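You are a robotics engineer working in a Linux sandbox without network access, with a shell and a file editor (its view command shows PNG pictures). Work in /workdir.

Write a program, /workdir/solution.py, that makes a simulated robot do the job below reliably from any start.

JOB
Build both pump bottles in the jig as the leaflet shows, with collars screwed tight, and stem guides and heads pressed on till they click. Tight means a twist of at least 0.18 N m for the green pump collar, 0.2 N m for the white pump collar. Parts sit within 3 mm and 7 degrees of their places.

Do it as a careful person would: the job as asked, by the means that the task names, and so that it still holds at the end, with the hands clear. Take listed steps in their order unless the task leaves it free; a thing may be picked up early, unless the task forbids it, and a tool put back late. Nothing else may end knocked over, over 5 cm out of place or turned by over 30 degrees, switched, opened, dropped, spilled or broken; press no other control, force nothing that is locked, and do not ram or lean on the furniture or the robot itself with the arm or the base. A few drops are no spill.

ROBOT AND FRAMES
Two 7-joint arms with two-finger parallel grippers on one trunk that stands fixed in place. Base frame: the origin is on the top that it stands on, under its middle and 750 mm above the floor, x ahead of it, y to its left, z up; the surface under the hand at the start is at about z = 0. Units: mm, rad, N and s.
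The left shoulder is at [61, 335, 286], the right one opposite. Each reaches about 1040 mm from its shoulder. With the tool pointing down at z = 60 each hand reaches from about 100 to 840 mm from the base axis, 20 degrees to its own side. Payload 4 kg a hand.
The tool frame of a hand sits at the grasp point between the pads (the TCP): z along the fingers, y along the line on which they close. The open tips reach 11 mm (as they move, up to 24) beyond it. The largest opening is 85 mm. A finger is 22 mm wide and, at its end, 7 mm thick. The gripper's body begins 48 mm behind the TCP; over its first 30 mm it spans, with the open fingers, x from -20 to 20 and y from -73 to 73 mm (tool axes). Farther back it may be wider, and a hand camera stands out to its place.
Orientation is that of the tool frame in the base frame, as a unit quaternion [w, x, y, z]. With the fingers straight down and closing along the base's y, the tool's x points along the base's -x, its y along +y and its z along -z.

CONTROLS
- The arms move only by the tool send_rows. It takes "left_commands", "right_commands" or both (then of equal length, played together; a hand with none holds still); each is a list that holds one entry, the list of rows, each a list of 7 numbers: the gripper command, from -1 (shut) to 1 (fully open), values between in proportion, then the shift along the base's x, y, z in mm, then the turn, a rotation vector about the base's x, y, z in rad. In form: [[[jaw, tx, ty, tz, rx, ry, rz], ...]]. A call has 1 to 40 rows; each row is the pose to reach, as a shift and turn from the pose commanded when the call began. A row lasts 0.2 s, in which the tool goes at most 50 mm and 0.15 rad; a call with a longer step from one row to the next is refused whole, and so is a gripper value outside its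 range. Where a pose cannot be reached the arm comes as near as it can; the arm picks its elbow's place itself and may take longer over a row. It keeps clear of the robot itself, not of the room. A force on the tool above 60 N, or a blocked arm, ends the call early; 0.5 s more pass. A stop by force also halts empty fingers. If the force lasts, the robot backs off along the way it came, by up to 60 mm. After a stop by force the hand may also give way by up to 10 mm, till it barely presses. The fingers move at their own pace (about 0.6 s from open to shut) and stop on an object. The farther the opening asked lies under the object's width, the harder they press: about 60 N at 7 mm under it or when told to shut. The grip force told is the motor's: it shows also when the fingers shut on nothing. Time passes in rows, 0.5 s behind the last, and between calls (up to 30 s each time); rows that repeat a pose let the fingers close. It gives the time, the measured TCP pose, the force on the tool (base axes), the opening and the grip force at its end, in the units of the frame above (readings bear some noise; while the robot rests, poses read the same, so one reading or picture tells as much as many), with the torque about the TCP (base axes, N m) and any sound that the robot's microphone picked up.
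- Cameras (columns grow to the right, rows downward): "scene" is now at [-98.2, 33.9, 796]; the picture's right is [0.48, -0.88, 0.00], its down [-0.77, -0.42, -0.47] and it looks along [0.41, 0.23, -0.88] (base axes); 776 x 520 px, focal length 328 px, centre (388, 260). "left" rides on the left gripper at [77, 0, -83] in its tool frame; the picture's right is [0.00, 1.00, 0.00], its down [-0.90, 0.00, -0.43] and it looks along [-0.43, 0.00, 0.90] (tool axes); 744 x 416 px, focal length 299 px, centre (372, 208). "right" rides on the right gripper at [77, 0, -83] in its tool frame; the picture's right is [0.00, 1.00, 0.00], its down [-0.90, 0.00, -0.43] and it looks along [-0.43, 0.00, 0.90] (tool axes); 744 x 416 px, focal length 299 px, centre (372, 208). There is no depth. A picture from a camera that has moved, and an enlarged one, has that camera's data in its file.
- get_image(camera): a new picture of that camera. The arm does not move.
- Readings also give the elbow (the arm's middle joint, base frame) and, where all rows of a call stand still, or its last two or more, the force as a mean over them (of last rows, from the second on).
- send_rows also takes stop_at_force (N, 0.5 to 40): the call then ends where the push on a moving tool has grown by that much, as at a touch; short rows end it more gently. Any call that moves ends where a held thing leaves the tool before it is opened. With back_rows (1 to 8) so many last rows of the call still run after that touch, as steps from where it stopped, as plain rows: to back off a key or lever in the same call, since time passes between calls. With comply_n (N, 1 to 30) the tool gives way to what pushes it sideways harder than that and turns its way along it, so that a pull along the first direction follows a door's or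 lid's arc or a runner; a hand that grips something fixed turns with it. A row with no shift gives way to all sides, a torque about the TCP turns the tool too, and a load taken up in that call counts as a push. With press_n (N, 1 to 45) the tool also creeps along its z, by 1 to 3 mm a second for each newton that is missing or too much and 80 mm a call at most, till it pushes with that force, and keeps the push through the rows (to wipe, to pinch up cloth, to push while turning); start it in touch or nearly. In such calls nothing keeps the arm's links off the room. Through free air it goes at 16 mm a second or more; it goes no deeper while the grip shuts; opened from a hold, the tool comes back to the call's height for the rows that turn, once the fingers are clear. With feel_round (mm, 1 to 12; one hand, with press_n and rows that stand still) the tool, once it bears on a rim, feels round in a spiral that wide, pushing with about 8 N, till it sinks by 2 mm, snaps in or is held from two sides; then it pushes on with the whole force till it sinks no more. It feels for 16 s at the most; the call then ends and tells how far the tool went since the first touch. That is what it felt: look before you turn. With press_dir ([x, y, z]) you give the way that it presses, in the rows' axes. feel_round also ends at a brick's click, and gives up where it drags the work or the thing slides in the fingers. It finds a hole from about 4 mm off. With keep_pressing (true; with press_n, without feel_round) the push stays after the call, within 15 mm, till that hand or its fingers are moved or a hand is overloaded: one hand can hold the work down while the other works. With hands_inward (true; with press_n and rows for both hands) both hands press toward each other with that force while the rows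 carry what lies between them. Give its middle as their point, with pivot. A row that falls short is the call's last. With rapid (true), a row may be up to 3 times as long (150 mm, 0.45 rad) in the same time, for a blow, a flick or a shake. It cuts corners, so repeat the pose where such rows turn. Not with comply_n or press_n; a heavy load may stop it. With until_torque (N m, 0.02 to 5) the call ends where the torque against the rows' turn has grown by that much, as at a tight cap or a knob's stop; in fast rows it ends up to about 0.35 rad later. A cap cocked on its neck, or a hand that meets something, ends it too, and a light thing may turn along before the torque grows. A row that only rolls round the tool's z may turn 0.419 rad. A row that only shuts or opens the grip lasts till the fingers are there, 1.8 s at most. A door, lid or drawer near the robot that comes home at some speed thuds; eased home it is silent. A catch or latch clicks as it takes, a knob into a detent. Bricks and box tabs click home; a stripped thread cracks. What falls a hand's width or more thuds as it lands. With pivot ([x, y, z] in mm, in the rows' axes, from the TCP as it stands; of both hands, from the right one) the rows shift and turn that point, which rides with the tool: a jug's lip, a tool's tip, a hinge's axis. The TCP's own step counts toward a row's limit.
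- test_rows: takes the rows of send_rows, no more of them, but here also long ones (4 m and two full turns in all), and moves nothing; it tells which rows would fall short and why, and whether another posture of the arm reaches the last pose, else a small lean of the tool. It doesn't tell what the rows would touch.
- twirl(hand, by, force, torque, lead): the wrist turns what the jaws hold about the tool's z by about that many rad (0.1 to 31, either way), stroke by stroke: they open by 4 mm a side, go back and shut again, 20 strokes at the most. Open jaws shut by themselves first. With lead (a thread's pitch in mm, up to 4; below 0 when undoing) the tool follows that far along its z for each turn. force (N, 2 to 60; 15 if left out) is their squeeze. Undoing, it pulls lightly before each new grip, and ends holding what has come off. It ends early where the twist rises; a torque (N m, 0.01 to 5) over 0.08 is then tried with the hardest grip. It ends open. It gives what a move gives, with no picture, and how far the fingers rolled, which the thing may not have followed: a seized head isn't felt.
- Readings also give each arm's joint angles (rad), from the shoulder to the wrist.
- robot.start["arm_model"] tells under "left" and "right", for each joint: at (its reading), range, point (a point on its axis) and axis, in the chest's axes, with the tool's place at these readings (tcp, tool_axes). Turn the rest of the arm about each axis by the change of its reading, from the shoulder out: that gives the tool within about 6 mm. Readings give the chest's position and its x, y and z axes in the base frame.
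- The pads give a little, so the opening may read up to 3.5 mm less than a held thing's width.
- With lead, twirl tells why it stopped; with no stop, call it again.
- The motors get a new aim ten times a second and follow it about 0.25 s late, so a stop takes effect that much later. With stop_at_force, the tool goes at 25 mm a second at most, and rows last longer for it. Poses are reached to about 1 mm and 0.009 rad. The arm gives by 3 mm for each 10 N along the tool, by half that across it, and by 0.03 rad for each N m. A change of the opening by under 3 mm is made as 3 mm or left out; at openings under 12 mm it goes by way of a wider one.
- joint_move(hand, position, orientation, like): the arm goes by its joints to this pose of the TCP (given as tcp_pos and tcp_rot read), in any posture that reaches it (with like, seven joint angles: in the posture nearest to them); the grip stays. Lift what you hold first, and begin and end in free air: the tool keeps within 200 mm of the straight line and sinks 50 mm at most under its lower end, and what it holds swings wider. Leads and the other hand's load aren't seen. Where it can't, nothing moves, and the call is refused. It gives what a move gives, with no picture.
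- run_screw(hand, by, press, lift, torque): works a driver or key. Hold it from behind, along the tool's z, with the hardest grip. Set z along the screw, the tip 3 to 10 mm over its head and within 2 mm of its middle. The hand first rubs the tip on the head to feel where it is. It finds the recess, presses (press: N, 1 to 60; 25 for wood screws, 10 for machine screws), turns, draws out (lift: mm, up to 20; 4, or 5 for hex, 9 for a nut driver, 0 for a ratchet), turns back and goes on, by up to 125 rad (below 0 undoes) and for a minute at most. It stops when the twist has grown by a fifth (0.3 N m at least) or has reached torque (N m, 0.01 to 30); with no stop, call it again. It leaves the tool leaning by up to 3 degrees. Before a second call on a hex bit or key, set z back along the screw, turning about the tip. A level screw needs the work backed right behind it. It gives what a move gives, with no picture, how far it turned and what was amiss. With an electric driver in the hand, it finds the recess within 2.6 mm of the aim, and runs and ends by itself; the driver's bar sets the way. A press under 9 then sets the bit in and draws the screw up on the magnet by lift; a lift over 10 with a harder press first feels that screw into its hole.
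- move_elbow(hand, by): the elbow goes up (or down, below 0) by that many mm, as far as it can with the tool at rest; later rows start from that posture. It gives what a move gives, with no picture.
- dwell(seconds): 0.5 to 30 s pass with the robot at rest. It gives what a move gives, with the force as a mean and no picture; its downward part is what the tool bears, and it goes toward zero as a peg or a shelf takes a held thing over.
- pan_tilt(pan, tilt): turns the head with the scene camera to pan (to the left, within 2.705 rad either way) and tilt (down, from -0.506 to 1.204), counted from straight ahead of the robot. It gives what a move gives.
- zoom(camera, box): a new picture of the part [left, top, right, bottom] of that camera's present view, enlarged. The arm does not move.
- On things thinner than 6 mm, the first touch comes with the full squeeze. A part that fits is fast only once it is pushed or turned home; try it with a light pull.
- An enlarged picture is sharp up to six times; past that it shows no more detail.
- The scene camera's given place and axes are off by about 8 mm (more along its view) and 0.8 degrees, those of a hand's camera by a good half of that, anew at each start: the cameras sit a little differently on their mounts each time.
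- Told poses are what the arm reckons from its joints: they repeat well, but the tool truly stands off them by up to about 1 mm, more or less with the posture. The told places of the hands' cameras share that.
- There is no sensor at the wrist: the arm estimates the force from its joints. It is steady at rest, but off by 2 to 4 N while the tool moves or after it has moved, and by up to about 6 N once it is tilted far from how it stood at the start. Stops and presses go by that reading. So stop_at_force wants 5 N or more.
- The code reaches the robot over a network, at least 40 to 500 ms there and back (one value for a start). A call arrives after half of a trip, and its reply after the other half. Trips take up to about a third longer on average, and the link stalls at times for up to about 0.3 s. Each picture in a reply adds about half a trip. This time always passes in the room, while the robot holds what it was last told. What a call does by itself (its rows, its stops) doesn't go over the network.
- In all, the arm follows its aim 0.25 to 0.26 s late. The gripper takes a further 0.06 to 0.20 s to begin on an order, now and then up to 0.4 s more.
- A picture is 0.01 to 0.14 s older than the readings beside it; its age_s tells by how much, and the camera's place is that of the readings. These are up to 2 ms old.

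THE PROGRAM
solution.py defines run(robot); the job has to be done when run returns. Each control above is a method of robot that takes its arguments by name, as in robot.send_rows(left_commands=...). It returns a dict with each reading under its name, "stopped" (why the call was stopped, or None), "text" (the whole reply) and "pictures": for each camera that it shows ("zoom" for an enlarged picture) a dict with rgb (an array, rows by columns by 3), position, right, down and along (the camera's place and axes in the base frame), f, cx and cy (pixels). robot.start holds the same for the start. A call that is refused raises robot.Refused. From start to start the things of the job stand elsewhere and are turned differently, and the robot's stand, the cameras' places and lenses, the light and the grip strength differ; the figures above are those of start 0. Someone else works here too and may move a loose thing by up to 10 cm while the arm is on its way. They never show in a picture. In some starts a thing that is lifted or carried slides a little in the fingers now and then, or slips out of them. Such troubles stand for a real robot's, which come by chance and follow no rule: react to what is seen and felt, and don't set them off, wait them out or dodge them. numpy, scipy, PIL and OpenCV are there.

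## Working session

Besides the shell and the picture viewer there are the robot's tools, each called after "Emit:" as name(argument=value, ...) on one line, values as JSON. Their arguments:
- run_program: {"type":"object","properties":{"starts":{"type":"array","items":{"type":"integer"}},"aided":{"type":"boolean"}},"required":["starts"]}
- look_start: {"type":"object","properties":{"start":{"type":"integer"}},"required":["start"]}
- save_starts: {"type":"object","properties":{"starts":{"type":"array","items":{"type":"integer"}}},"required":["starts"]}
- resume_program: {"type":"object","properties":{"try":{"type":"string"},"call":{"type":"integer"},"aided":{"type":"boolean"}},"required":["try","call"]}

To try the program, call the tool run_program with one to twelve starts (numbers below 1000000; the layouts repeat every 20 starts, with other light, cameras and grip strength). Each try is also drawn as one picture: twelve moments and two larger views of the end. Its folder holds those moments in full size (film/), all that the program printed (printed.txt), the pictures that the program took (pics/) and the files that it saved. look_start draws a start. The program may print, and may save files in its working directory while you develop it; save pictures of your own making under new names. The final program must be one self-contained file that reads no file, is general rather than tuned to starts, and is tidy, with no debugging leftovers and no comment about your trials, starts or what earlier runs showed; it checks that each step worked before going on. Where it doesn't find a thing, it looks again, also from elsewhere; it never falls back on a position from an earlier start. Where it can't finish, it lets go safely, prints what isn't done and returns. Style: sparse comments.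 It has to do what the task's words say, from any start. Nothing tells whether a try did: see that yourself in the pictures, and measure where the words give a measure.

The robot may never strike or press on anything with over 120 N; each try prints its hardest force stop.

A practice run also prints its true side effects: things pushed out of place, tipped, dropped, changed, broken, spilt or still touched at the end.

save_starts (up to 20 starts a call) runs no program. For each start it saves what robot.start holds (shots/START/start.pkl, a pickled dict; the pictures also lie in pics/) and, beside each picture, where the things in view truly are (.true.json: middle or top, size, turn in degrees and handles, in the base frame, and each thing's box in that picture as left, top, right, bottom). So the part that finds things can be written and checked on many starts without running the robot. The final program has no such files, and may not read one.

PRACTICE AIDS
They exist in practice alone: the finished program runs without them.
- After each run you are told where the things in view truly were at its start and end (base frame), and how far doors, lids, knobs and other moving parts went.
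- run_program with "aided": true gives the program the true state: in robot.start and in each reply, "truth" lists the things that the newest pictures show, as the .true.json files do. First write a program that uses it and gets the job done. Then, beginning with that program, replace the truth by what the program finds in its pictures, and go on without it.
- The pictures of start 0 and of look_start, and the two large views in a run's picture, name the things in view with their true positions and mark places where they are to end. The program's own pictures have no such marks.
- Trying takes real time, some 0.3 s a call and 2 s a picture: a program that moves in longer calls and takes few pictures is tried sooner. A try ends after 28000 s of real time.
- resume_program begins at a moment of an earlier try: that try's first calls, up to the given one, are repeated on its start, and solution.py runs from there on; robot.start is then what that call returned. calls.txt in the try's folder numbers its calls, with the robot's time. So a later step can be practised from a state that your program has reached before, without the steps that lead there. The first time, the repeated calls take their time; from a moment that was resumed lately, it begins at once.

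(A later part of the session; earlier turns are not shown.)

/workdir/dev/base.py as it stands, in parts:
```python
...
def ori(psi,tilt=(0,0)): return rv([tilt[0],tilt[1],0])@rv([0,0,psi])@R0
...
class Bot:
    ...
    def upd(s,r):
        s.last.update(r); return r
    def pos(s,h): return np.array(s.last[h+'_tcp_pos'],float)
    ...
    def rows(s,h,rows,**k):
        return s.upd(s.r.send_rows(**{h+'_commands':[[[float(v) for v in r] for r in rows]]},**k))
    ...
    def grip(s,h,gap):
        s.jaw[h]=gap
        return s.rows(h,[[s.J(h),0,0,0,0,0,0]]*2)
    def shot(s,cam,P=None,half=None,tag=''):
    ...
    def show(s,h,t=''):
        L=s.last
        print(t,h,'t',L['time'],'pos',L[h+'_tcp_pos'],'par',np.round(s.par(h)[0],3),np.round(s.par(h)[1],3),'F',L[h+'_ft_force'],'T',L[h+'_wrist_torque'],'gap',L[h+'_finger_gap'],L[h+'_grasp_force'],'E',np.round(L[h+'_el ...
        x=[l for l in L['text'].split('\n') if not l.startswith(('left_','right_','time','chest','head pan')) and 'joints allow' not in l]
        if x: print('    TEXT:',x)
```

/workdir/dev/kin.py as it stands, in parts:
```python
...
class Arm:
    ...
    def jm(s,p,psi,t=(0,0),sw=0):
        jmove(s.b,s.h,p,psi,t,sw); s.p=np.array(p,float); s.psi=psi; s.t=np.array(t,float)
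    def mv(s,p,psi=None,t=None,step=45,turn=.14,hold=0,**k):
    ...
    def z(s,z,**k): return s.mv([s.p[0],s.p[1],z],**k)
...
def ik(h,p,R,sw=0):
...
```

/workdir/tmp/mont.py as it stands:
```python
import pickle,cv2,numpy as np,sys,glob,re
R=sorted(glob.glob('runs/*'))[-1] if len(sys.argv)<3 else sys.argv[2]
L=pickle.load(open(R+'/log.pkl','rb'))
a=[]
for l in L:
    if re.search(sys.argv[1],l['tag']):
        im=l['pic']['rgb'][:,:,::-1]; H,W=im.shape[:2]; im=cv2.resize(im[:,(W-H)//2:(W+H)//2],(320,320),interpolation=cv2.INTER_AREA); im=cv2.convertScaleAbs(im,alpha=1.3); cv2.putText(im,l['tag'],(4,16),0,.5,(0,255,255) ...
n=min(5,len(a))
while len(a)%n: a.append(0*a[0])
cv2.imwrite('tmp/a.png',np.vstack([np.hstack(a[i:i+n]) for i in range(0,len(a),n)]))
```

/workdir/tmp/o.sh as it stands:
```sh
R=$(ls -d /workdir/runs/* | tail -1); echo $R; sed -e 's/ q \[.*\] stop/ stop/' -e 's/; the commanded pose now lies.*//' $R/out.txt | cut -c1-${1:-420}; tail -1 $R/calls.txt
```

View /workdir/tmp/a.png

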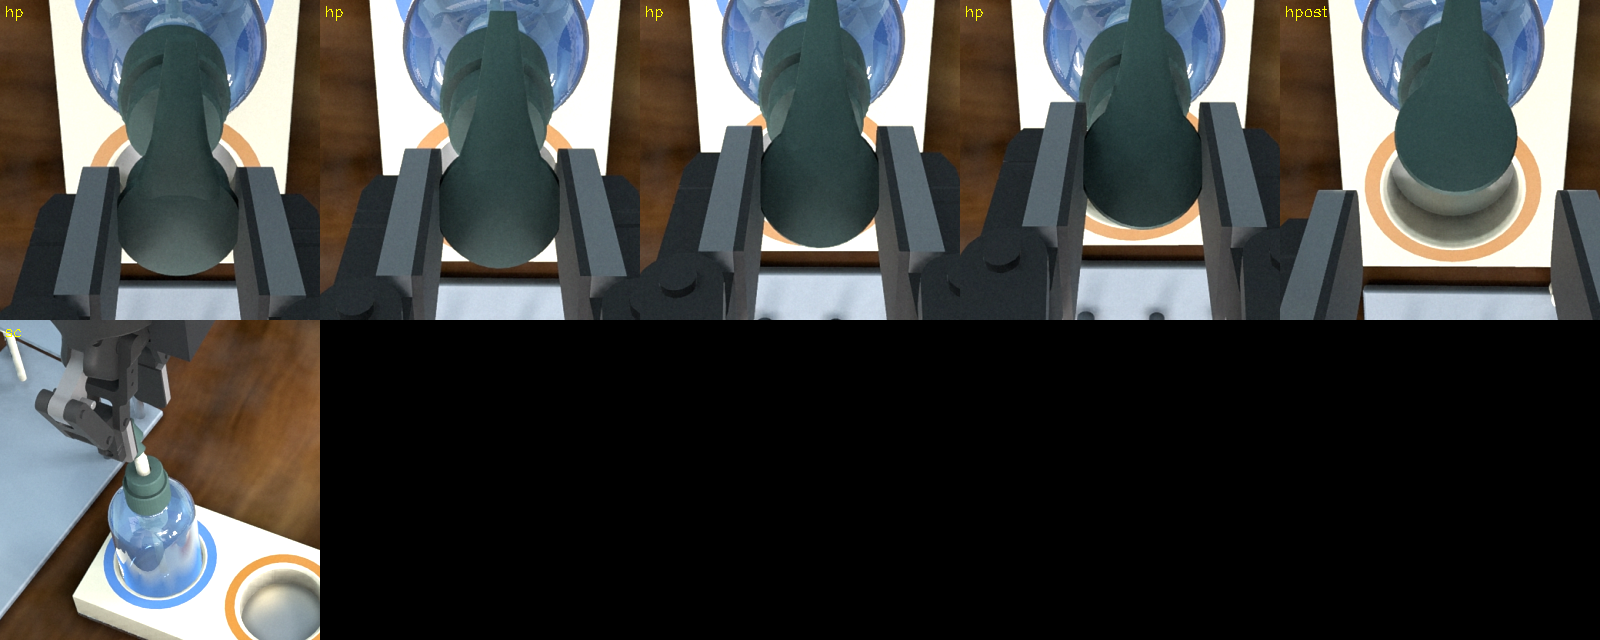

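```bash
cd /workdir; cat > dev/e8.py <<'E'
def go(b):
    b.jaw['left']=80; b.jaw['right']=0
    S=np.array([277.8,297.]); h='right'
    def tr(h,tag='tw',z=135):
        b.shot(h,[*S,z],35,tag); print('   ',[(t['name'][-6:],t['centre'],t['yaw'],t['foot_top_z']) for t in b.lasttruth if abs(t['centre'][0]-278)<8 and abs(t['centre'][1]-297)<25 and t['centre'][2]>130])
    B=Arm(b,h); B.t=np.zeros(2)
    for d in ((278.2,295.),(278.2,294.),(278.2,296.),(279,295),(277.4,295)):
        B.mv([*d,208]); b.shot('scene',[*S,175],30,'sc'); tr(h,'hpre',170); B.z(188,step=3,stop_at_force=5); b.show(h,'touch'); tr(h,'ht',170)
        if b.pos(h)[2]<202: break
    else: return
    for f in (12,20,30,40):
        r=b.rows(h,[[-1,0,0,0,0,0,0]]*5,press_n=f,keep_pressing=True); b.show(h,'press%d'%f); tr(h,'hp',160)
        if 'heard' in r['text']: break
    b.rows(h,[[-1,0,0,.3*b.last['right_ft_force'][2],0,0,0]]); b.show(h,'ease'); b.grip(h,36); B=Arm(b,h); B.t=np.zeros(2); B.z(240); tr(h,'hpost',165); b.shot('scene',[*S,120],100,'sc')
E
cat dev/base.py dev/kin.py dev/e8.py > solution.py; python -m py_compile solution.py
```

```text
(no output)
```

Emit:
resume_program(try="016_start19", call=177, aided=true)

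```text
start 19: the program ran to its end; ended at 313 s after 26 calls; force stops 0; side effects: green pump head is still touched; picture: runs/018_start19/film.png
truly, at the start (base frame, mm): empty blue bottle middle [238.0, 424.0, 67.0], turned -7.0 degrees; pump chamber middle [390.0, 478.0, 78.0], turned -7.0 degrees; valve ball middle [252.0, 85.0, 17.0], turned 0.0 degrees; pump spring middle [325.0, -14.0, 15.0], turned 59.0 degrees; pump piston middle [337.0, 127.0, 27.0], turned 39.0 degrees; empty brown bottle middle [234.0, 508.0, 67.0], turned -25.0 degrees; pump chamber middle [382.0, 408.0, 78.0], turned -7.0 degrees; valve ball middle [252.0, 25.0, 17.0], turned 0.0 degrees; pump spring middle [279.0, 69.0, 21.0], turned -128.0 degrees; pump piston middle [322.0, 58.0, 33.0], turned 148.0 degrees; green pump collar middle [372.0, 25.0, 15.0], turned 0.0 degrees; green stem guide middle [412.0, 85.0, 12.0], turned 0.0 degrees; green spout head middle [452.0, 37.0, 23.0], turned -90.0 degrees; white pump collar middle [372.0, 85.0, 15.0], turned 0.0 degrees; white stem guide middle [448.0, -23.0, 6.0], turned 114.0 degrees; white spout head middle [452.0, 97.0, 23.0], turned -90.0 degrees
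truly, at the end (base frame, mm): empty blue bottle middle [277.0, 296.0, 69.0], turned -82.0 degrees; pump chamber middle [390.0, 478.0, 78.0], turned -7.0 degrees; pump spring middle [325.0, -14.0, 15.0], turned 59.0 degrees; pump piston middle [337.0, 127.0, 27.0], turned 39.0 degrees; empty brown bottle middle [234.0, 507.0, 67.0], turned -25.0 degrees; pump chamber middle [277.0, 296.0, 80.0], turned -174.0 degrees; valve ball middle [251.0, 26.0, 17.0], turned -1.0 degrees; pump piston middle [277.0, 295.0, 141.0], turned 66.0 degrees; green pump collar middle [277.0, 296.0, 124.0], turned 60.0 degrees; green stem guide middle [277.0, 295.0, 140.0], turned -73.0 degrees; green spout head middle [277.0, 307.0, 177.0], turned -91.0 degrees; white pump collar middle [371.0, 85.0, 15.0], turned 0.0 degrees; white stem guide middle [448.0, -23.0, 6.0], turned 114.0 degrees; white spout head middle [451.0, 96.0, 23.0], turned -90.0 degrees; pump jig middle [278.0, 250.0, 16.0], turned -90.0 degrees; chamber board middle [311.0, 453.0, 64.0], turned -97.0 degrees
```

```bash
cd /workdir; sh tmp/o.sh 250 | grep -v 'TEXT: \["stopped'; python tmp/mont.py '^[gh]|sc'
```

```text
/workdir/runs/018_start19
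    [('piston', [278.0, 295.0, 144.0], 66.0, [117.0, 171.0]), (' guide', [278.0, 296.0, 140.0], -73.0, [134.0, 146.0]), ('t head', [278.0, 308.0, 183.0], -91.0, [172.0, 194.0])]
touch right t 296.0 pos [278.0, 294.8, 202.5] par -1.568 [0. 0.] F [2.2, -0.1, -0.4] T [-0.06, 0.06, -0.17] gap 24.0 57.6 E [185.  -6. 523.] stop stopped in row 4 (right hand): the force on the tool changed by as much as was asked
    [('piston', [278.0, 296.0, 140.0], 66.0, [113.0, 167.0]), (' guide', [278.0, 296.0, 140.0], -73.0, [134.0, 146.0]), ('t head', [278.0, 308.0, 177.0], -91.0, [166.0, 188.0])]
    [('piston', [278.0, 295.0, 146.0], 66.0, [119.0, 173.0]), (' guide', [278.0, 296.0, 140.0], -73.0, [134.0, 146.0]), ('t head', [278.0, 307.0, 183.0], -91.0, [172.0, 194.0])]
touch right t 299.9 pos [278.6, 294.0, 202.4] par -1.568 [0. 0.] F [0.3, -2.4, 0.4] T [0.38, -0.03, -0.11] gap 24.0 56.6 E [185.  -7. 524.] stop stopped in row 4 (right hand): the force on the tool changed by as much as was asked
    [('piston', [278.0, 295.0, 140.0], 66.0, [113.0, 168.0]), (' guide', [278.0, 296.0, 140.0], -73.0, [134.0, 146.0]), ('t head', [278.0, 307.0, 177.0], -91.0, [166.0, 189.0])]
    [('piston', [278.0, 296.0, 146.0], 66.0, [119.0, 173.0]), (' guide', [278.0, 296.0, 140.0], -73.0, [134.0, 146.0]), ('t head', [278.0, 308.0, 183.0], -91.0, [172.0, 194.0])]
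touch right t 304.0 pos [278.5, 296.2, 202.2] par -1.569 [0. 0.] F [0.9, -2.5, -0.2] T [0.5, -0.07, -0.05] gap 24.0 56.7 E [186.  -4. 521.] stop stopped in row 5 (right hand): the force on the tool changed by as much as was asked
    [('piston', [278.0, 297.0, 141.0], 66.0, [113.0, 168.0]), (' guide', [278.0, 296.0, 140.0], -73.0, [134.0, 146.0]), ('t head', [278.0, 309.0, 177.0], -91.0, [166.0, 188.0])]
    [('piston', [278.0, 295.0, 146.0], 66.0, [119.0, 173.0]), (' guide', [278.0, 296.0, 140.0], -73.0, [134.0, 146.0]), ('t head', [278.0, 307.0, 183.0], -91.0, [172.0, 194.0])]
touch right t 308.2 pos [278.9, 295.2, 202.1] par -1.569 [0. 0.] F [1.4, -2.0, 0.6] T [0.39, 0.22, 0.07] gap 24.0 56.8 E [186.  -5. 522.] stop stopped in row 5 (right hand): the force on the tool changed by as much as was asked
    [('piston', [278.0, 296.0, 140.0], 66.0, [113.0, 168.0]), (' guide', [278.0, 296.0, 140.0], -73.0, [134.0, 146.0]), ('t head', [278.0, 308.0, 177.0], -91.0, [166.0, 188.0])]
    [('piston', [276.0, 295.0, 146.0], 66.0, [119.0, 173.0]), (' guide', [277.0, 295.0, 140.0], -73.0, [134.0, 146.0]), ('t head', [276.0, 307.0, 182.0], -91.0, [171.0, 193.0])]
touch right t 312.3 pos [277.2, 294.2, 202.2] par -1.568 [ 0. -0.] F [1.5, -0.6, 1.2] T [0.28, 0.25, -0.12] gap 24.0 56.8 E [185.  -7. 525.] stop stopped in row 4 (right hand): the force on the tool changed by as much as was asked
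    [('piston', [277.0, 295.0, 141.0], 66.0, [113.0, 168.0]), (' guide', [277.0, 295.0, 140.0], -73.0, [134.0, 146.0]), ('t head', [277.0, 307.0, 177.0], -91.0, [166.0, 188.0])]
203 312.6 s zoom
```

View /workdir/tmp/a.png

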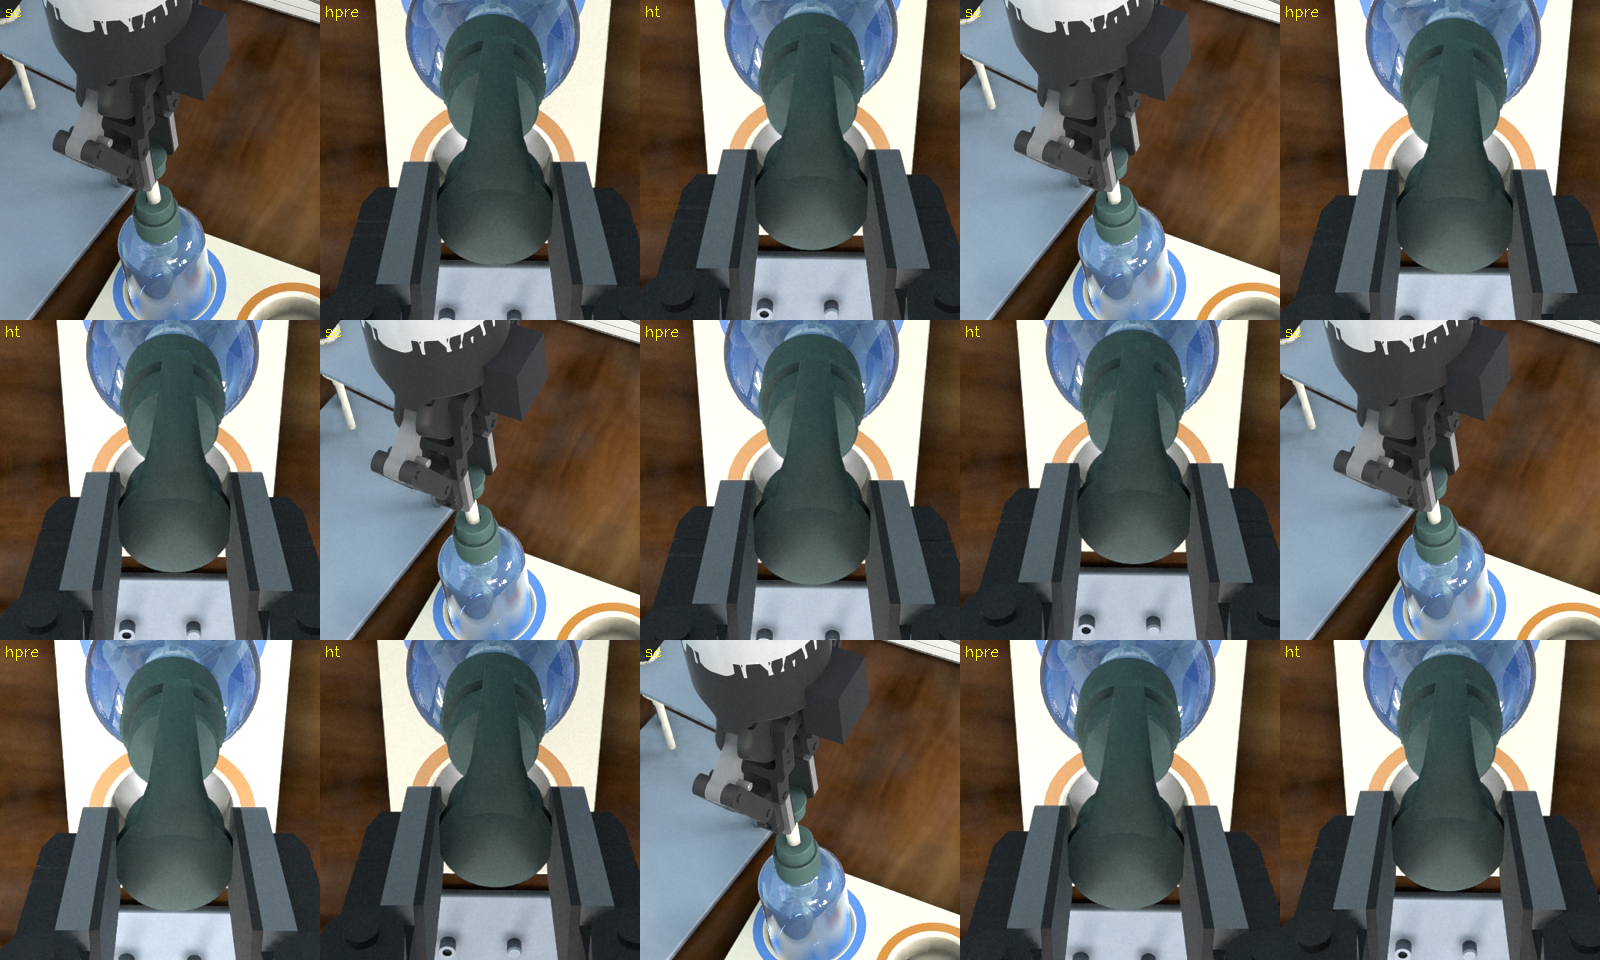

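```bash
cd /workdir; cat > dev/e8.py <<'E'
def go(b):
    b.jaw['left']=80; b.jaw['right']=0
    S=np.array([277.8,297.]); h='right'
    def tr(h,tag='tw',z=135):
        b.shot(h,[*S,z],35,tag); print('   ',[(t['name'][-6:],t['centre'],t['yaw'],t['foot_top_z']) for t in b.lasttruth if abs(t['centre'][0]-278)<8 and abs(t['centre'][1]-297)<25 and t['centre'][2]>130])
    B=Arm(b,h); B.t=np.zeros(2); d=np.array([278.2,295.])
    B.mv([*d,204]); B.z(188,step=3,stop_at_force=5); b.show(h,'touch'); tr(h,'ht',170)
    u=np.array([.33,.94]); f0=0
    for f in (10,18,26,34,42):
        e=d-b.pos(h)[:2]-u*.07*(f-f0); f0=f
        r=b.rows(h,[[-1,*(e*min(1,i/3)),0,0,0,0] for i in range(1,6)],press_n=f,keep_pressing=True); b.show(h,'press%d'%f); tr(h,'hp',160)
        if 'heard' in r['text']: break
    b.rows(h,[[-1,*(u*.07*f),.3*b.last['right_ft_force'][2],0,0,0]]); b.show(h,'ease'); b.grip(h,36); B=Arm(b,h); B.t=np.zeros(2); B.z(240); tr(h,'hpost',165); b.shot('scene',[*S,150],50,'sc')
E
cat dev/base.py dev/kin.py dev/e8.py > solution.py; python -m py_compile solution.py
```

```text
(no output)
```

Emit:
resume_program(try="016_start19", call=177, aided=true)

```text
start 19: the program ran to its end; ended at 307 s after 15 calls; force stops 0; side effects: none; picture: runs/019_start19/film.png
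truly, at the start (base frame, mm): empty blue bottle middle [238.0, 424.0, 67.0], turned -7.0 degrees; pump chamber middle [390.0, 478.0, 78.0], turned -7.0 degrees; valve ball middle [252.0, 85.0, 17.0], turned 0.0 degrees; pump spring middle [325.0, -14.0, 15.0], turned 59.0 degrees; pump piston middle [337.0, 127.0, 27.0], turned 39.0 degrees; empty brown bottle middle [234.0, 508.0, 67.0], turned -25.0 degrees; pump chamber middle [382.0, 408.0, 78.0], turned -7.0 degrees; valve ball middle [252.0, 25.0, 17.0], turned 0.0 degrees; pump spring middle [279.0, 69.0, 21.0], turned -128.0 degrees; pump piston middle [322.0, 58.0, 33.0], turned 148.0 degrees; green pump collar middle [372.0, 25.0, 15.0], turned 0.0 degrees; green stem guide middle [412.0, 85.0, 12.0], turned 0.0 degrees; green spout head middle [452.0, 37.0, 23.0], turned -90.0 degrees; white pump collar middle [372.0, 85.0, 15.0], turned 0.0 degrees; white stem guide middle [448.0, -23.0, 6.0], turned 114.0 degrees; white spout head middle [452.0, 97.0, 23.0], turned -90.0 degrees
truly, at the end (base frame, mm): empty blue bottle middle [278.0, 297.0, 69.0], turned -82.0 degrees; pump chamber middle [390.0, 478.0, 78.0], turned -7.0 degrees; pump spring middle [325.0, -14.0, 15.0], turned 59.0 degrees; pump piston middle [337.0, 127.0, 27.0], turned 39.0 degrees; empty brown bottle middle [234.0, 507.0, 67.0], turned -25.0 degrees; pump chamber middle [278.0, 296.0, 79.0], turned -174.0 degrees; valve ball middle [251.0, 26.0, 17.0], turned -1.0 degrees; pump piston middle [278.0, 296.0, 140.0], turned 66.0 degrees; green pump collar middle [278.0, 297.0, 124.0], turned 60.0 degrees; green stem guide middle [278.0, 296.0, 140.0], turned -73.0 degrees; green spout head middle [278.0, 309.0, 171.0],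 turned -91.0 degrees; white pump collar middle [371.0, 85.0, 15.0], turned 0.0 degrees; white stem guide middle [448.0, -23.0, 6.0], turned 114.0 degrees; white spout head middle [451.0, 96.0, 23.0], turned -90.0 degrees; pump jig middle [278.0, 250.0, 16.0], turned -90.0 degrees; chamber board middle [311.0, 453.0, 64.0], turned -97.0 degrees
```

```bash
cd /workdir; sh tmp/o.sh 250 | grep -v 'TEXT: \["stopped'; python tmp/mont.py '^[gh]|sc'
```

```text
/workdir/runs/019_start19
touch right t 294.6 pos [278.4, 294.8, 202.1] par -1.568 [0.01 0.  ] F [0.9, -1.2, 0.5] T [0.22, 0.02, -0.1] gap 24.0 56.4 E [185.  -7. 525.] stop stopped in row 4 (right hand): the force on the tool changed by as much as was asked
    [('piston', [278.0, 296.0, 140.0], 66.0, [113.0, 167.0]), (' guide', [278.0, 296.0, 140.0], -73.0, [134.0, 146.0]), ('t head', [278.0, 308.0, 177.0], -91.0, [166.0, 188.0])]
press10 right t 296.9 pos [278.4, 295.5, 201.3] par -1.568 [0.01 0.  ] F [1.1, -2.0, 9.9] T [0.25, -0.13, -0.2] gap 24.0 56.9 E [185.  -7. 525.] stop None
    [('piston', [278.0, 296.0, 140.0], 66.0, [113.0, 167.0]), (' guide', [278.0, 296.0, 140.0], -73.0, [134.0, 146.0]), ('t head', [278.0, 309.0, 176.0], -91.0, [165.0, 187.0])]
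press18 right t 299.1 pos [278.5, 295.2, 199.6] par -1.568 [ 0.02 -0.  ] F [0.6, -0.9, 17.3] T [0.2, -0.17, -0.19] gap 24.0 56.9 E [184.  -9. 528.] stop None
    [('piston', [278.0, 296.0, 140.0], 66.0, [113.0, 167.0]), (' guide', [278.0, 296.0, 140.0], -73.0, [134.0, 146.0]), ('t head', [278.0, 309.0, 174.0], -91.0, [163.0, 186.0])]
press26 right t 301.4 pos [278.5, 295.3, 194.6] par -1.568 [ 0.02 -0.01] F [2.1, -2.4, 23.8] T [0.44, 0.25, -0.07] gap 24.0 57.1 E [184. -11. 530.] stop None
    TEXT: ['heard: snap']
    [('piston', [278.0, 297.0, 140.0], 66.0, [113.0, 167.0]), (' guide', [278.0, 296.0, 140.0], -73.0, [134.0, 146.0]), ('t head', [278.0, 309.0, 170.0], -91.0, [158.0, 182.0])]
ease right t 302.9 pos [278.6, 295.5, 194.7] par -1.568 [ 0.02 -0.  ] F [1.7, -2.0, 16.5] T [0.4, 0.21, -0.16] gap 24.0 56.4 E [185.  -9. 527.] stop None
    [('piston', [278.0, 296.0, 140.0], 66.0, [113.0, 167.0]), (' guide', [278.0, 296.0, 140.0], -73.0, [134.0, 146.0]), ('t head', [278.0, 309.0, 171.0], -91.0, [159.0, 182.0])]
192 307.1 s zoom
```

View /workdir/tmp/a.png

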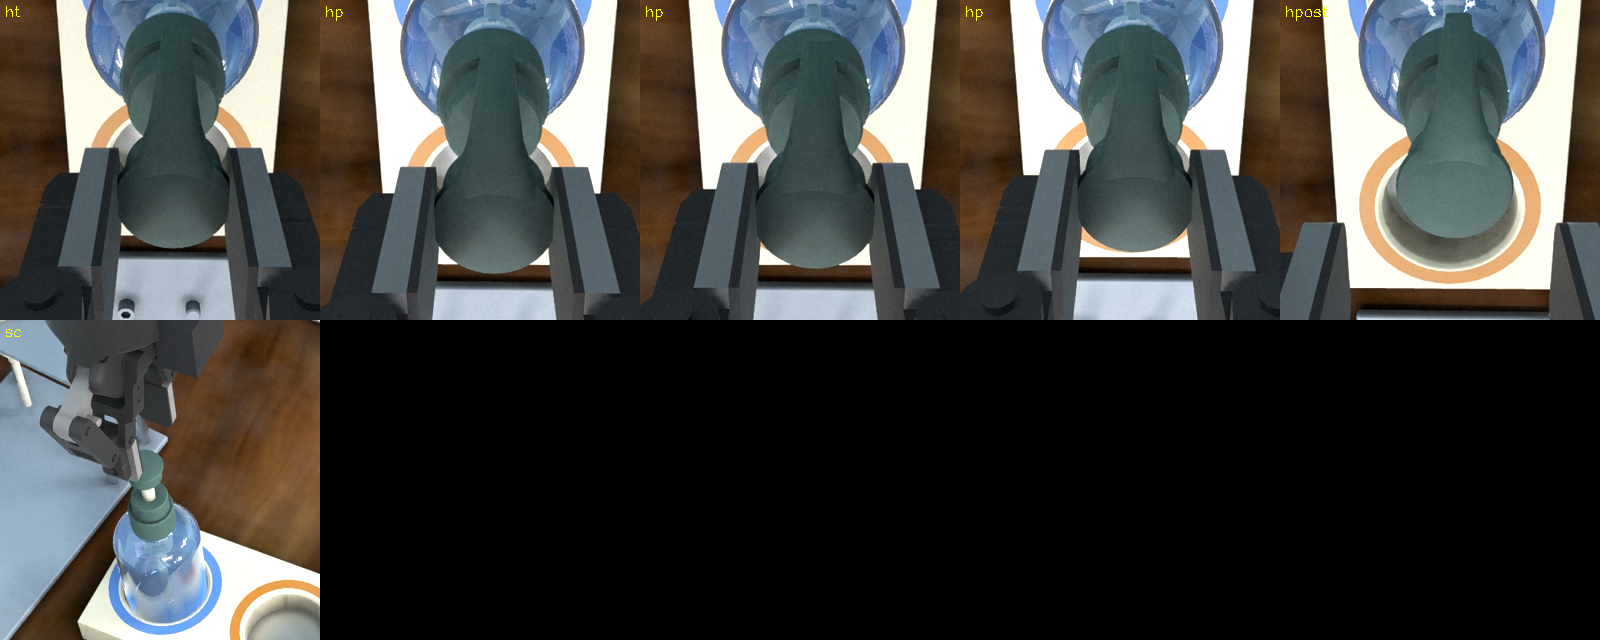

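```bash
cd /workdir
python - <<'E'
import pickle
for r in ('004','005'):
    L=pickle.load(open(f'runs/{r}_start19/log.pkl','rb'))
    print([(i,l['tag'],l['cam']) for i,l in enumerate(L)])
E
```

```text
[(0, 'rack', 'left'), (1, 'ch', 'left'), (2, 'bot', 'left'), (3, 'chamber_pre', 'left'), (4, 'chamber_hand', 'left'), (5, 'chamber_side', 'right'), (6, 'chamber_side', 'right'), (7, 'chamber_post', 'left')]
[(0, 'piston_pre', 'left'), (1, 'piston_hand', 'left'), (2, 'piston_side', 'right'), (3, 'piston_under', 'right'), (4, 'piston_post', 'left'), (5, 'spring_pre', 'left'), (6, 'spring_hand', 'left'), (7, 'spring_side', 'right'), (8, 'spring_under', 'right'), (9, 'spring_post', 'left'), (10, 'collar_pre', 'left'), (11, 'collar_hand', 'left'), (12, 'collar_side', 'right'), (13, 'collar_under', 'right'), (14, 'collar_post', 'left'), (15, 'guide_pre', 'left'), (16, 'guide_hand', 'left'), (17, 'guide_side', 'right'), (18, 'guide_under', 'right'), (19, 'guide_post', 'left'), (20, 'head_pre', 'left'), (21, 'head_hand', 'left'), (22, 'head_side', 'right'), (23, 'head_under', 'right'), (24, 'head_post', 'left'), (25, 'bottle_pre', 'left'), (26, 'bottle_hand', 'left'), (27, 'bottle_side', 'right'), (28, 'bottle_side', 'right'), (29, 'bottle_post', 'left')]
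```

View /workdir/runs/014_start19/film.png

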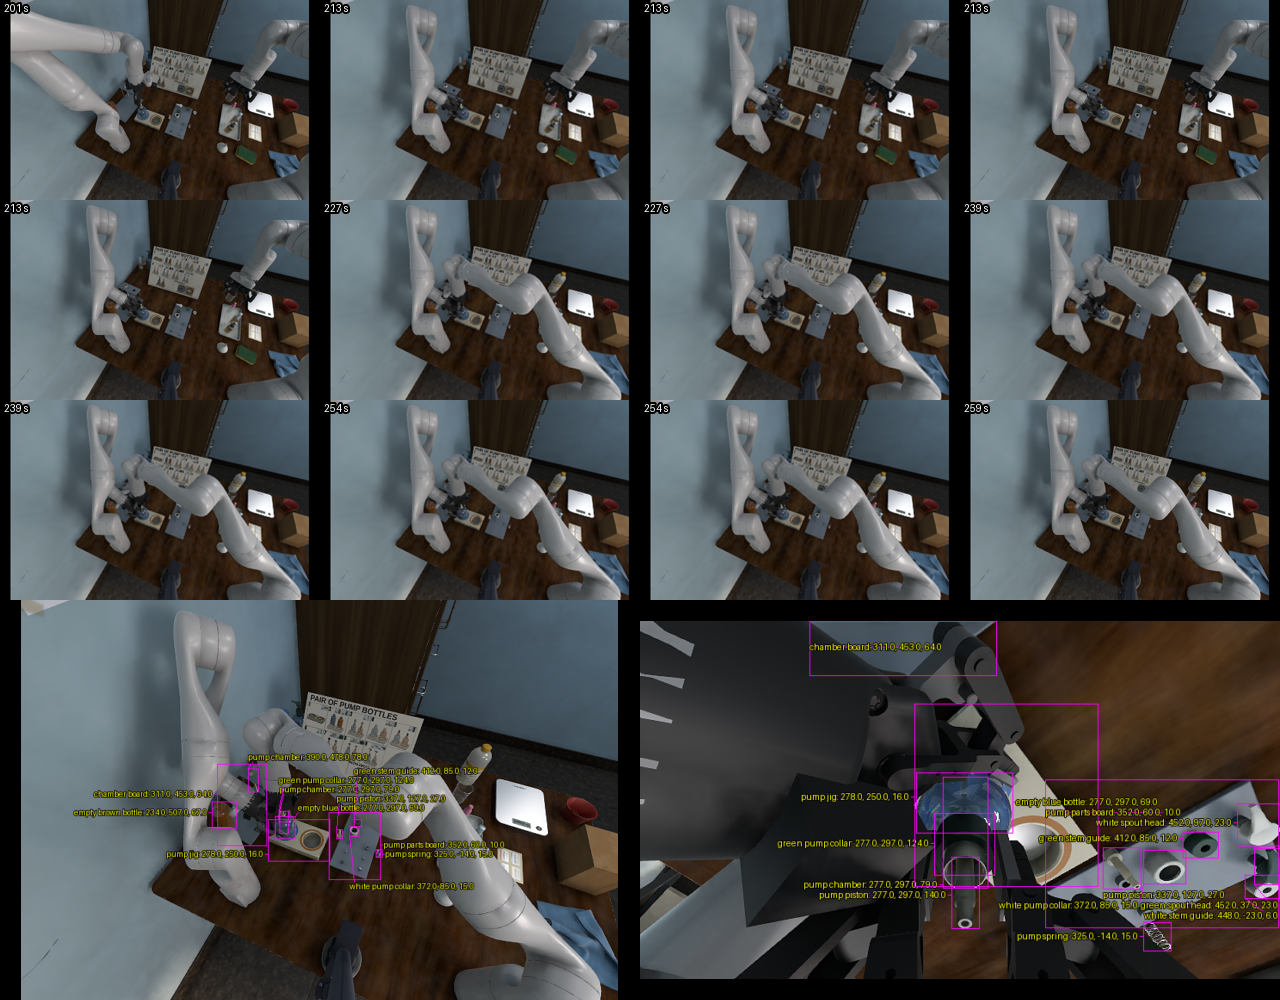

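```bash
cd /workdir; cat > dev/e9.py <<'E'
def go(b):
    t0=time.time()
    A=Arm(b,'left'); B=Arm(b,'right')
    B.jm([400,-150,300],-np.pi/2,(1.75,0)); b.show('right')
    for psi in (-np.pi/2,-np.pi):
        A.jm([400,130,240],psi); b.show('left')
        for g in ((85,40,14) if psi>-2 else (14,)):
            b.grip('left',g); b.shot('right',[400,130,320],125,'g%d'%g)
    A.jm([430,400,300],-2.5)
    B.jm([250,250,200],-1.5); b.show('right')
    for p in ((280,347,200),(280,347,165),(280,347,143),(230,347,200),(230,347,230),(280,297,290)):
        print(p,b.r.test_rows(right_commands=[[[1,*(np.array(p,float)-B.p),0,0,0]]])['text'][:300])
    print('real',t0,time.time())
E
cat dev/base.py dev/kin.py dev/e9.py > solution.py; python -m py_compile solution.py
```

```text
(no output)
```

Emit:
run_program(starts=[19,10,9,15], aided=true)

```text
start 19: the program crashed; ended at 0 s after 1 calls; force stops 0; side effects: none; picture: runs/020_start19/film.png
truly, at the start (base frame, mm): empty blue bottle middle [238.0, 424.0, 67.0], turned -7.0 degrees; pump chamber middle [390.0, 478.0, 78.0], turned -7.0 degrees; valve ball middle [252.0, 85.0, 17.0], turned 0.0 degrees; pump spring middle [325.0, -14.0, 15.0], turned 59.0 degrees; pump piston middle [337.0, 127.0, 27.0], turned 39.0 degrees; empty brown bottle middle [234.0, 508.0, 67.0], turned -25.0 degrees; pump chamber middle [382.0, 408.0, 78.0], turned -7.0 degrees; valve ball middle [252.0, 25.0, 17.0], turned 0.0 degrees; pump spring middle [279.0, 69.0, 21.0], turned -128.0 degrees; pump piston middle [322.0, 58.0, 33.0], turned 148.0 degrees; green pump collar middle [372.0, 25.0, 15.0], turned 0.0 degrees; green stem guide middle [412.0, 85.0, 12.0], turned 0.0 degrees; green spout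 head middle [452.0, 37.0, 23.0], turned -90.0 degrees; white pump collar middle [372.0, 85.0, 15.0], turned 0.0 degrees; white stem guide middle [448.0, -23.0, 6.0], turned 114.0 degrees; white spout head middle [452.0, 97.0, 23.0], turned -90.0 degrees
truly, at the end (base frame, mm): empty blue bottle middle [238.0, 424.0, 67.0], turned -7.0 degrees; pump chamber middle [390.0, 478.0, 78.0], turned -7.0 degrees; valve ball middle [252.0, 85.0, 17.0], turned 0.0 degrees; pump spring middle [325.0, -14.0, 15.0], turned 59.0 degrees; pump piston middle [337.0, 127.0, 27.0], turned 39.0 degrees; empty brown bottle middle [234.0, 508.0, 67.0], turned -25.0 degrees; pump chamber middle [382.0, 408.0, 78.0], turned -7.0 degrees; valve ball middle [252.0, 25.0, 17.0], turned 0.0 degrees; pump spring middle [279.0, 69.0, 21.0], turned -128.0 degrees; pump piston middle [322.0, 58.0, 33.0], turned 148.0 degrees; green pump collar middle [372.0, 25.0, 15.0], turned 0.0 degrees; green stem guide middle [412.0, 85.0, 12.0], turned 0.0 degrees; green spout head middle [452.0, 37.0, 23.0], turned -90.0 degrees; white pump collar middle [372.0, 85.0, 15.0], turned 0.0 degrees; white stem guide middle [448.0, -23.0, 6.0], turned 114.0 degrees; white spout head middle [452.0, 97.0, 23.0], turned -90.0 degrees
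Traceback (most recent call last):
  File "solution.py", line 108, in run
    try: go(b)
         ~~^^^
  File "solution.py", line 130, in go
    B.jm([400,-150,300],-np.pi/2,(1.75,0)); b.show('right')
    ~~~~^^^^^^^^^^^^^^^^^^^^^^^^^^^^^^^^^^
  File "solution.py", line 93, in jm
    jmove(s.b,s.h,p,psi,t,sw); s.p=np.array(p,float); s.psi=psi; s.t=np.array(t,float)
    ~~~~~^^^^^^^^^^^^^^^^^^^^
  File "solution.py", line 85, in jmove
    r=b.upd(b.r.joint_move(hand=h,position=[float(v) for v in p],orientation=[float(q[3]),*map(float,q[:3])],like=[float(v) for v in like]))
            ~~~~~~~~~~~~~~^^^^^^^^^^^^^^^^^^^^^^^^^^^^^^^^^^^^^^^^^^^^^^^^^^^^^^^^^^^^^^^^^^^^^^^^^^^^^^^^^^^^^^^^^^^^^^^^^^^^^^^^^^^^^^^^^
Refused: it found no way there; nothing moved

start 10: the program crashed; ended at 0 s after 1 calls; force stops 0; side effects: none; picture: runs/020_start10/film.png
truly, at the start (base frame, mm): empty blue bottle middle [354.0, 446.0, 67.0], turned 164.0 degrees; pump chamber middle [430.0, 528.0, 78.0], turned 3.0 degrees; valve ball middle [252.0, 135.0, 17.0], turned 0.0 degrees; pump spring middle [261.0, 25.0, 15.0], turned 98.0 degrees; pump piston middle [370.0, 167.0, 33.0], turned -31.0 degrees; empty brown bottle middle [335.0, 525.0, 67.0], turned 3.0 degrees; pump chamber middle [434.0, 458.0, 78.0], turned 3.0 degrees; valve ball middle [252.0, 75.0, 17.0], turned 0.0 degrees; pump spring middle [404.0, 190.0, 7.0], turned 0.0 degrees; pump piston middle [271.0, 184.0, 6.0], turned 109.0 degrees; green pump collar middle [434.0, 27.0, 9.0], turned -86.0 degrees; green stem guide middle [412.0, 135.0, 12.0], turned 0.0 degrees; green spout head middle [452.0, 87.0, 23.0], turned -90.0 degrees; white pump collar middle [322.0, 35.0, 12.0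], turned -168.0 degrees; white stem guide middle [379.0, 41.0, 10.0], turned -34.0 degrees; white spout head middle [325.0, 92.0, 17.0], turned -20.0 degrees
truly, at the end (base frame, mm): empty blue bottle middle [354.0, 446.0, 67.0], turned 164.0 degrees; pump chamber middle [430.0, 528.0, 78.0], turned 3.0 degrees; valve ball middle [252.0, 135.0, 17.0], turned 0.0 degrees; pump spring middle [261.0, 25.0, 15.0], turned 98.0 degrees; pump piston middle [370.0, 167.0, 33.0], turned -31.0 degrees; empty brown bottle middle [335.0, 525.0, 67.0], turned 3.0 degrees; pump chamber middle [434.0, 458.0, 78.0], turned 3.0 degrees; valve ball middle [252.0, 75.0, 17.0], turned 0.0 degrees; pump spring middle [404.0, 190.0, 7.0], turned 0.0 degrees; pump piston middle [271.0, 184.0, 6.0], turned 109.0 degrees; green pump collar middle [434.0, 27.0, 9.0], turned -86.0 degrees; green stem guide middle [412.0, 135.0, 12.0], turned 0.0 degrees; green spout head middle [452.0, 87.0, 23.0], turned -90.0 degrees; white pump collar middle [322.0, 35.0, 12.0], turned -168.0 degrees; white stem guide middle [379.0, 41.0, 10.0], turned -34.0 degrees; white spout head middle [325.0, 92.0, 17.0], turned -20.0 degrees
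Traceback (most recent call last):
  File "solution.py", line 108, in run
    try: go(b)
         ~~^^^
  File "solution.py", line 130, in go
    B.jm([400,-150,300],-np.pi/2,(1.75,0)); b.show('right')
    ~~~~^^^^^^^^^^^^^^^^^^^^^^^^^^^^^^^^^^
  File "solution.py", line 93, in jm
    jmove(s.b,s.h,p,psi,t,sw); s.p=np.array(p,float); s.psi=psi; s.t=np.array(t,float)
    ~~~~~^^^^^^^^^^^^^^^^^^^^
  File "solution.py", line 85, in jmove
    r=b.upd(b.r.joint_move(hand=h,position=[float(v) for v in p],orientation=[float(q[3]),*map(float,q[:3])],like=[float(v) for v in like]))
            ~~~~~~~~~~~~~~^^^^^^^^^^^^^^^^^^^^^^^^^^^^^^^^^^^^^^^^^^^^^^^^^^^^^^^^^^^^^^^^^^^^^^^^^^^^^^^^^^^^^^^^^^^^^^^^^^^^^^^^^^^^^^^^^
Refused: it found no way there; nothing moved

start 9: the program crashed; ended at 0 s after 1 calls; force stops 0; side effects: none; picture: runs/020_start9/film.png
truly, at the start (base frame, mm): empty blue bottle middle [247.0, 389.0, 67.0], turned 93.0 degrees; pump chamber middle [429.0, 489.0, 78.0], turned 1.0 degrees; valve ball middle [252.0, 85.0, 17.0], turned 0.0 degrees; pump spring middle [413.0, 74.0, 21.0], turned -19.0 degrees; pump piston middle [360.0, 127.0, 27.0], turned -153.0 degrees; empty brown bottle middle [279.0, 469.0, 67.0], turned -12.0 degrees; pump chamber middle [430.0, 419.0, 78.0], turned 1.0 degrees; valve ball middle [252.0, 25.0, 17.0], turned 0.0 degrees; pump spring middle [231.0, 59.0, 21.0], turned -47.0 degrees; pump piston middle [273.0, -13.0, 27.0], turned 150.0 degrees; green pump collar middle [372.0, 25.0, 15.0], turned 0.0 degrees; green stem guide middle [294.0, 126.0, 11.0], turned 167.0 degrees; green spout head middle [311.0, 36.0, 17.0], turned -1.0 degrees; white pump collar middle [372.0, 85.0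, 15.0], turned 0.0 degrees; white stem guide middle [351.0, -26.0, 6.0], turned -101.0 degrees; white spout head middle [452.0, 97.0, 23.0], turned -90.0 degrees
truly, at the end (base frame, mm): empty blue bottle middle [247.0, 389.0, 67.0], turned 93.0 degrees; pump chamber middle [429.0, 489.0, 78.0], turned 1.0 degrees; valve ball middle [252.0, 85.0, 17.0], turned 0.0 degrees; pump spring middle [413.0, 74.0, 21.0], turned -19.0 degrees; pump piston middle [360.0, 127.0, 27.0], turned -153.0 degrees; empty brown bottle middle [279.0, 469.0, 67.0], turned -12.0 degrees; pump chamber middle [430.0, 419.0, 78.0], turned 1.0 degrees; valve ball middle [252.0, 25.0, 17.0], turned 0.0 degrees; pump spring middle [231.0, 59.0, 21.0], turned -47.0 degrees; pump piston middle [273.0, -13.0, 27.0], turned 150.0 degrees; green pump collar middle [372.0, 25.0, 15.0], turned 0.0 degrees; green stem guide middle [294.0, 126.0, 11.0], turned 167.0 degrees; green spout head middle [311.0, 36.0, 17.0], turned -1.0 degrees; white pump collar middle [372.0, 85.0, 15.0], turned 0.0 degrees; white stem guide middle [351.0, -26.0, 6.0], turned -101.0 degrees; white spout head middle [452.0, 97.0, 23.0], turned -90.0 degrees
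Traceback (most recent call last):
  File "solution.py", line 108, in run
    try: go(b)
         ~~^^^
  File "solution.py", line 130, in go
    B.jm([400,-150,300],-np.pi/2,(1.75,0)); b.show('right')
    ~~~~^^^^^^^^^^^^^^^^^^^^^^^^^^^^^^^^^^
  File "solution.py", line 93, in jm
    jmove(s.b,s.h,p,psi,t,sw); s.p=np.array(p,float); s.psi=psi; s.t=np.array(t,float)
    ~~~~~^^^^^^^^^^^^^^^^^^^^
  File "solution.py", line 85, in jmove
    r=b.upd(b.r.joint_move(hand=h,position=[float(v) for v in p],orientation=[float(q[3]),*map(float,q[:3])],like=[float(v) for v in like]))
            ~~~~~~~~~~~~~~^^^^^^^^^^^^^^^^^^^^^^^^^^^^^^^^^^^^^^^^^^^^^^^^^^^^^^^^^^^^^^^^^^^^^^^^^^^^^^^^^^^^^^^^^^^^^^^^^^^^^^^^^^^^^^^^^
Refused: it found no way there; nothing moved

start 15: the program crashed; ended at 0 s after 1 calls; force stops 0; side effects: none; picture: runs/020_start15/film.png
truly, at the start (base frame, mm): empty blue bottle middle [232.0, 415.0, 67.0], turned 94.0 degrees; pump chamber middle [356.0, 480.0, 78.0], turned -9.0 degrees; valve ball middle [252.0, 85.0, 17.0], turned 0.0 degrees; pump spring middle [236.0, 112.0, 21.0], turned 115.0 degrees; pump piston middle [302.0, -27.0, 27.0], turned 10.0 degrees; empty brown bottle middle [251.0, 510.0, 67.0], turned 78.0 degrees; pump chamber middle [345.0, 410.0, 78.0], turned -9.0 degrees; valve ball middle [252.0, 25.0, 17.0], turned 0.0 degrees; pump spring middle [322.0, 7.0, 21.0], turned -160.0 degrees; pump piston middle [375.0, 16.0, 33.0], turned 161.0 degrees; green pump collar middle [447.0, -22.0, 9.0], turned 155.0 degrees; green stem guide middle [412.0, 85.0, 12.0], turned 0.0 degrees; green spout head middle [452.0, 37.0, 23.0], turned -90.0 degrees; white pump collar middle [230.0, -19.0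, 9.0], turned 53.0 degrees; white stem guide middle [420.0, 128.0, 10.0], turned -116.0 degrees; white spout head middle [332.0, 114.0, 17.0], turned -112.0 degrees
truly, at the end (base frame, mm): empty blue bottle middle [232.0, 415.0, 67.0], turned 94.0 degrees; pump chamber middle [356.0, 480.0, 78.0], turned -9.0 degrees; valve ball middle [252.0, 85.0, 17.0], turned 0.0 degrees; pump spring middle [236.0, 112.0, 21.0], turned 115.0 degrees; pump piston middle [302.0, -27.0, 27.0], turned 10.0 degrees; empty brown bottle middle [251.0, 510.0, 67.0], turned 78.0 degrees; pump chamber middle [345.0, 410.0, 78.0], turned -9.0 degrees; valve ball middle [252.0, 25.0, 17.0], turned 0.0 degrees; pump spring middle [322.0, 7.0, 21.0], turned -160.0 degrees; pump piston middle [375.0, 16.0, 33.0], turned 161.0 degrees; green pump collar middle [447.0, -22.0, 9.0], turned 155.0 degrees; green stem guide middle [412.0, 85.0, 12.0], turned 0.0 degrees; green spout head middle [452.0, 37.0, 23.0], turned -90.0 degrees; white pump collar middle [230.0, -19.0, 9.0], turned 53.0 degrees; white stem guide middle [420.0, 128.0, 10.0], turned -116.0 degrees; white spout head middle [332.0, 114.0, 17.0], turned -112.0 degrees
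Traceback (most recent call last):
  File "solution.py", line 108, in run
    try: go(b)
         ~~^^^
  File "solution.py", line 130, in go
    B.jm([400,-150,300],-np.pi/2,(1.75,0)); b.show('right')
    ~~~~^^^^^^^^^^^^^^^^^^^^^^^^^^^^^^^^^^
  File "solution.py", line 93, in jm
    jmove(s.b,s.h,p,psi,t,sw); s.p=np.array(p,float); s.psi=psi; s.t=np.array(t,float)
    ~~~~~^^^^^^^^^^^^^^^^^^^^
  File "solution.py", line 85, in jmove
    r=b.upd(b.r.joint_move(hand=h,position=[float(v) for v in p],orientation=[float(q[3]),*map(float,q[:3])],like=[float(v) for v in like]))
            ~~~~~~~~~~~~~~^^^^^^^^^^^^^^^^^^^^^^^^^^^^^^^^^^^^^^^^^^^^^^^^^^^^^^^^^^^^^^^^^^^^^^^^^^^^^^^^^^^^^^^^^^^^^^^^^^^^^^^^^^^^^^^^^
Refused: it found no way there; nothing moved
```

```bash
cd /workdir; ls runs | tail -4; grep real runs/02*/out.txt; sh tmp/o.sh 400
```

```text
020_start10
020_start15
020_start19
020_start9
/workdir/runs/020_start9tail: cannot open '/workdir/runs/020_start9/calls.txt' for reading: No such file or directory
```

```bash
cd /workdir; cat > dev/e9.py <<'E'
def poses():
    z=np.array([0.,1,0]); z=np.array([.05,.87,-.49]); p=np.array([200,120,420.]); v=p-z*80-[-98,34,796]; v/=np.linalg.norm(v)
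    z=np.array([.55,.75,0]); z=z-v*(z@v); z/=np.linalg.norm(z)
    out=[]
    for x in (np.cross(z,v),-v):
        R=np.stack([x,np.cross(z,x),z],1); out.append((p,R))
    return out
def go(b):
    t0=time.time()
    for i,(p,R) in enumerate(poses()):
        q=Ro.from_matrix(R).as_quat()
        b.upd(b.r.joint_move(hand='right',position=list(p),orientation=[q[3],*q[:3]],like=list(ik('right',p,R)[0]))); b.show('right')
        for g in ((85,),(85,40,14))[i]:
            b.grip('right',g); b.shot('scene',p-R[:,2]*90,130,'g%d'%g)
    B=Arm(b,'right'); B.jm([250,230,220],-1.5); b.show('right')
    for p in ((280,347,200),(280,347,165),(280,347,143),(230,347,200),(230,347,230),(280,297,290)):
        print(p,b.r.test_rows(right_commands=[[[1,*map(float,np.array(p,float)-B.p),0,0,0]]])['text'][:300])
    print('real',t0,time.time())
E
cat dev/base.py dev/kin.py dev/e9.py > solution.py; python - <<'E'
exec(open('solution.py').read())
for p,R in poses(): print(R[:,2],ik('right',p,R))
E
```

```text
[0.35 0.87 0.35] (array([ 1.39,  0.66,  0.  ,  2.72, -0.23, -2.16,  2.15]), array([105.28, -75.81, 618.08]), array([  92.15, -149.54,  312.73]))
[0.35 0.87 0.35] (array([ 1.39,  0.66,  0.  ,  2.72, -0.23, -2.16,  0.58]), array([105.28, -75.81, 618.08]), array([  92.15, -149.54,  312.73]))
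```

```bash
cd /workdir; cat > dev/e9.py <<'E'
def go(b):
    t0=time.time()
    A=Arm(b,'left'); B=Arm(b,'right')
    B.jm([380,-50,330],-np.pi/2,(1.2,0)); b.show('right')
    for psi in (-np.pi/2,-np.pi):
        A.jm([380,200,190],psi); b.show('left')
        for g in ((85,40,14) if psi>-2 else (14,)):
            b.grip('left',g); b.shot('right',[380,200,280],135,'g%d'%g)
    A.jm([430,480,300],-2.5)
    B.jm([250,230,220],-1.5); b.show('right')
    for p in ((280,347,200),(280,347,165),(280,347,143),(230,347,200),(230,347,230),(280,297,290)):
        print(p,b.r.test_rows(right_commands=[[[1,*map(float,np.array(p,float)-B.p),0,0,0]]])['text'][:300])
    print('real',t0,time.time())
E
cat dev/base.py dev/kin.py dev/e9.py > solution.py; python - <<'E'
exec(open('solution.py').read())
print(ik('right',np.array([380,-50,330.]),ori(-np.pi/2,(1.2,0))))
E
```

```text
(array([-0.03,  0.3 ,  0.  ,  2.17, -1.31,  1.3 ,  2.44]), array([ 183.98, -333.28,  687.91]), array([ 380.  , -338.47,  442.15]))
```

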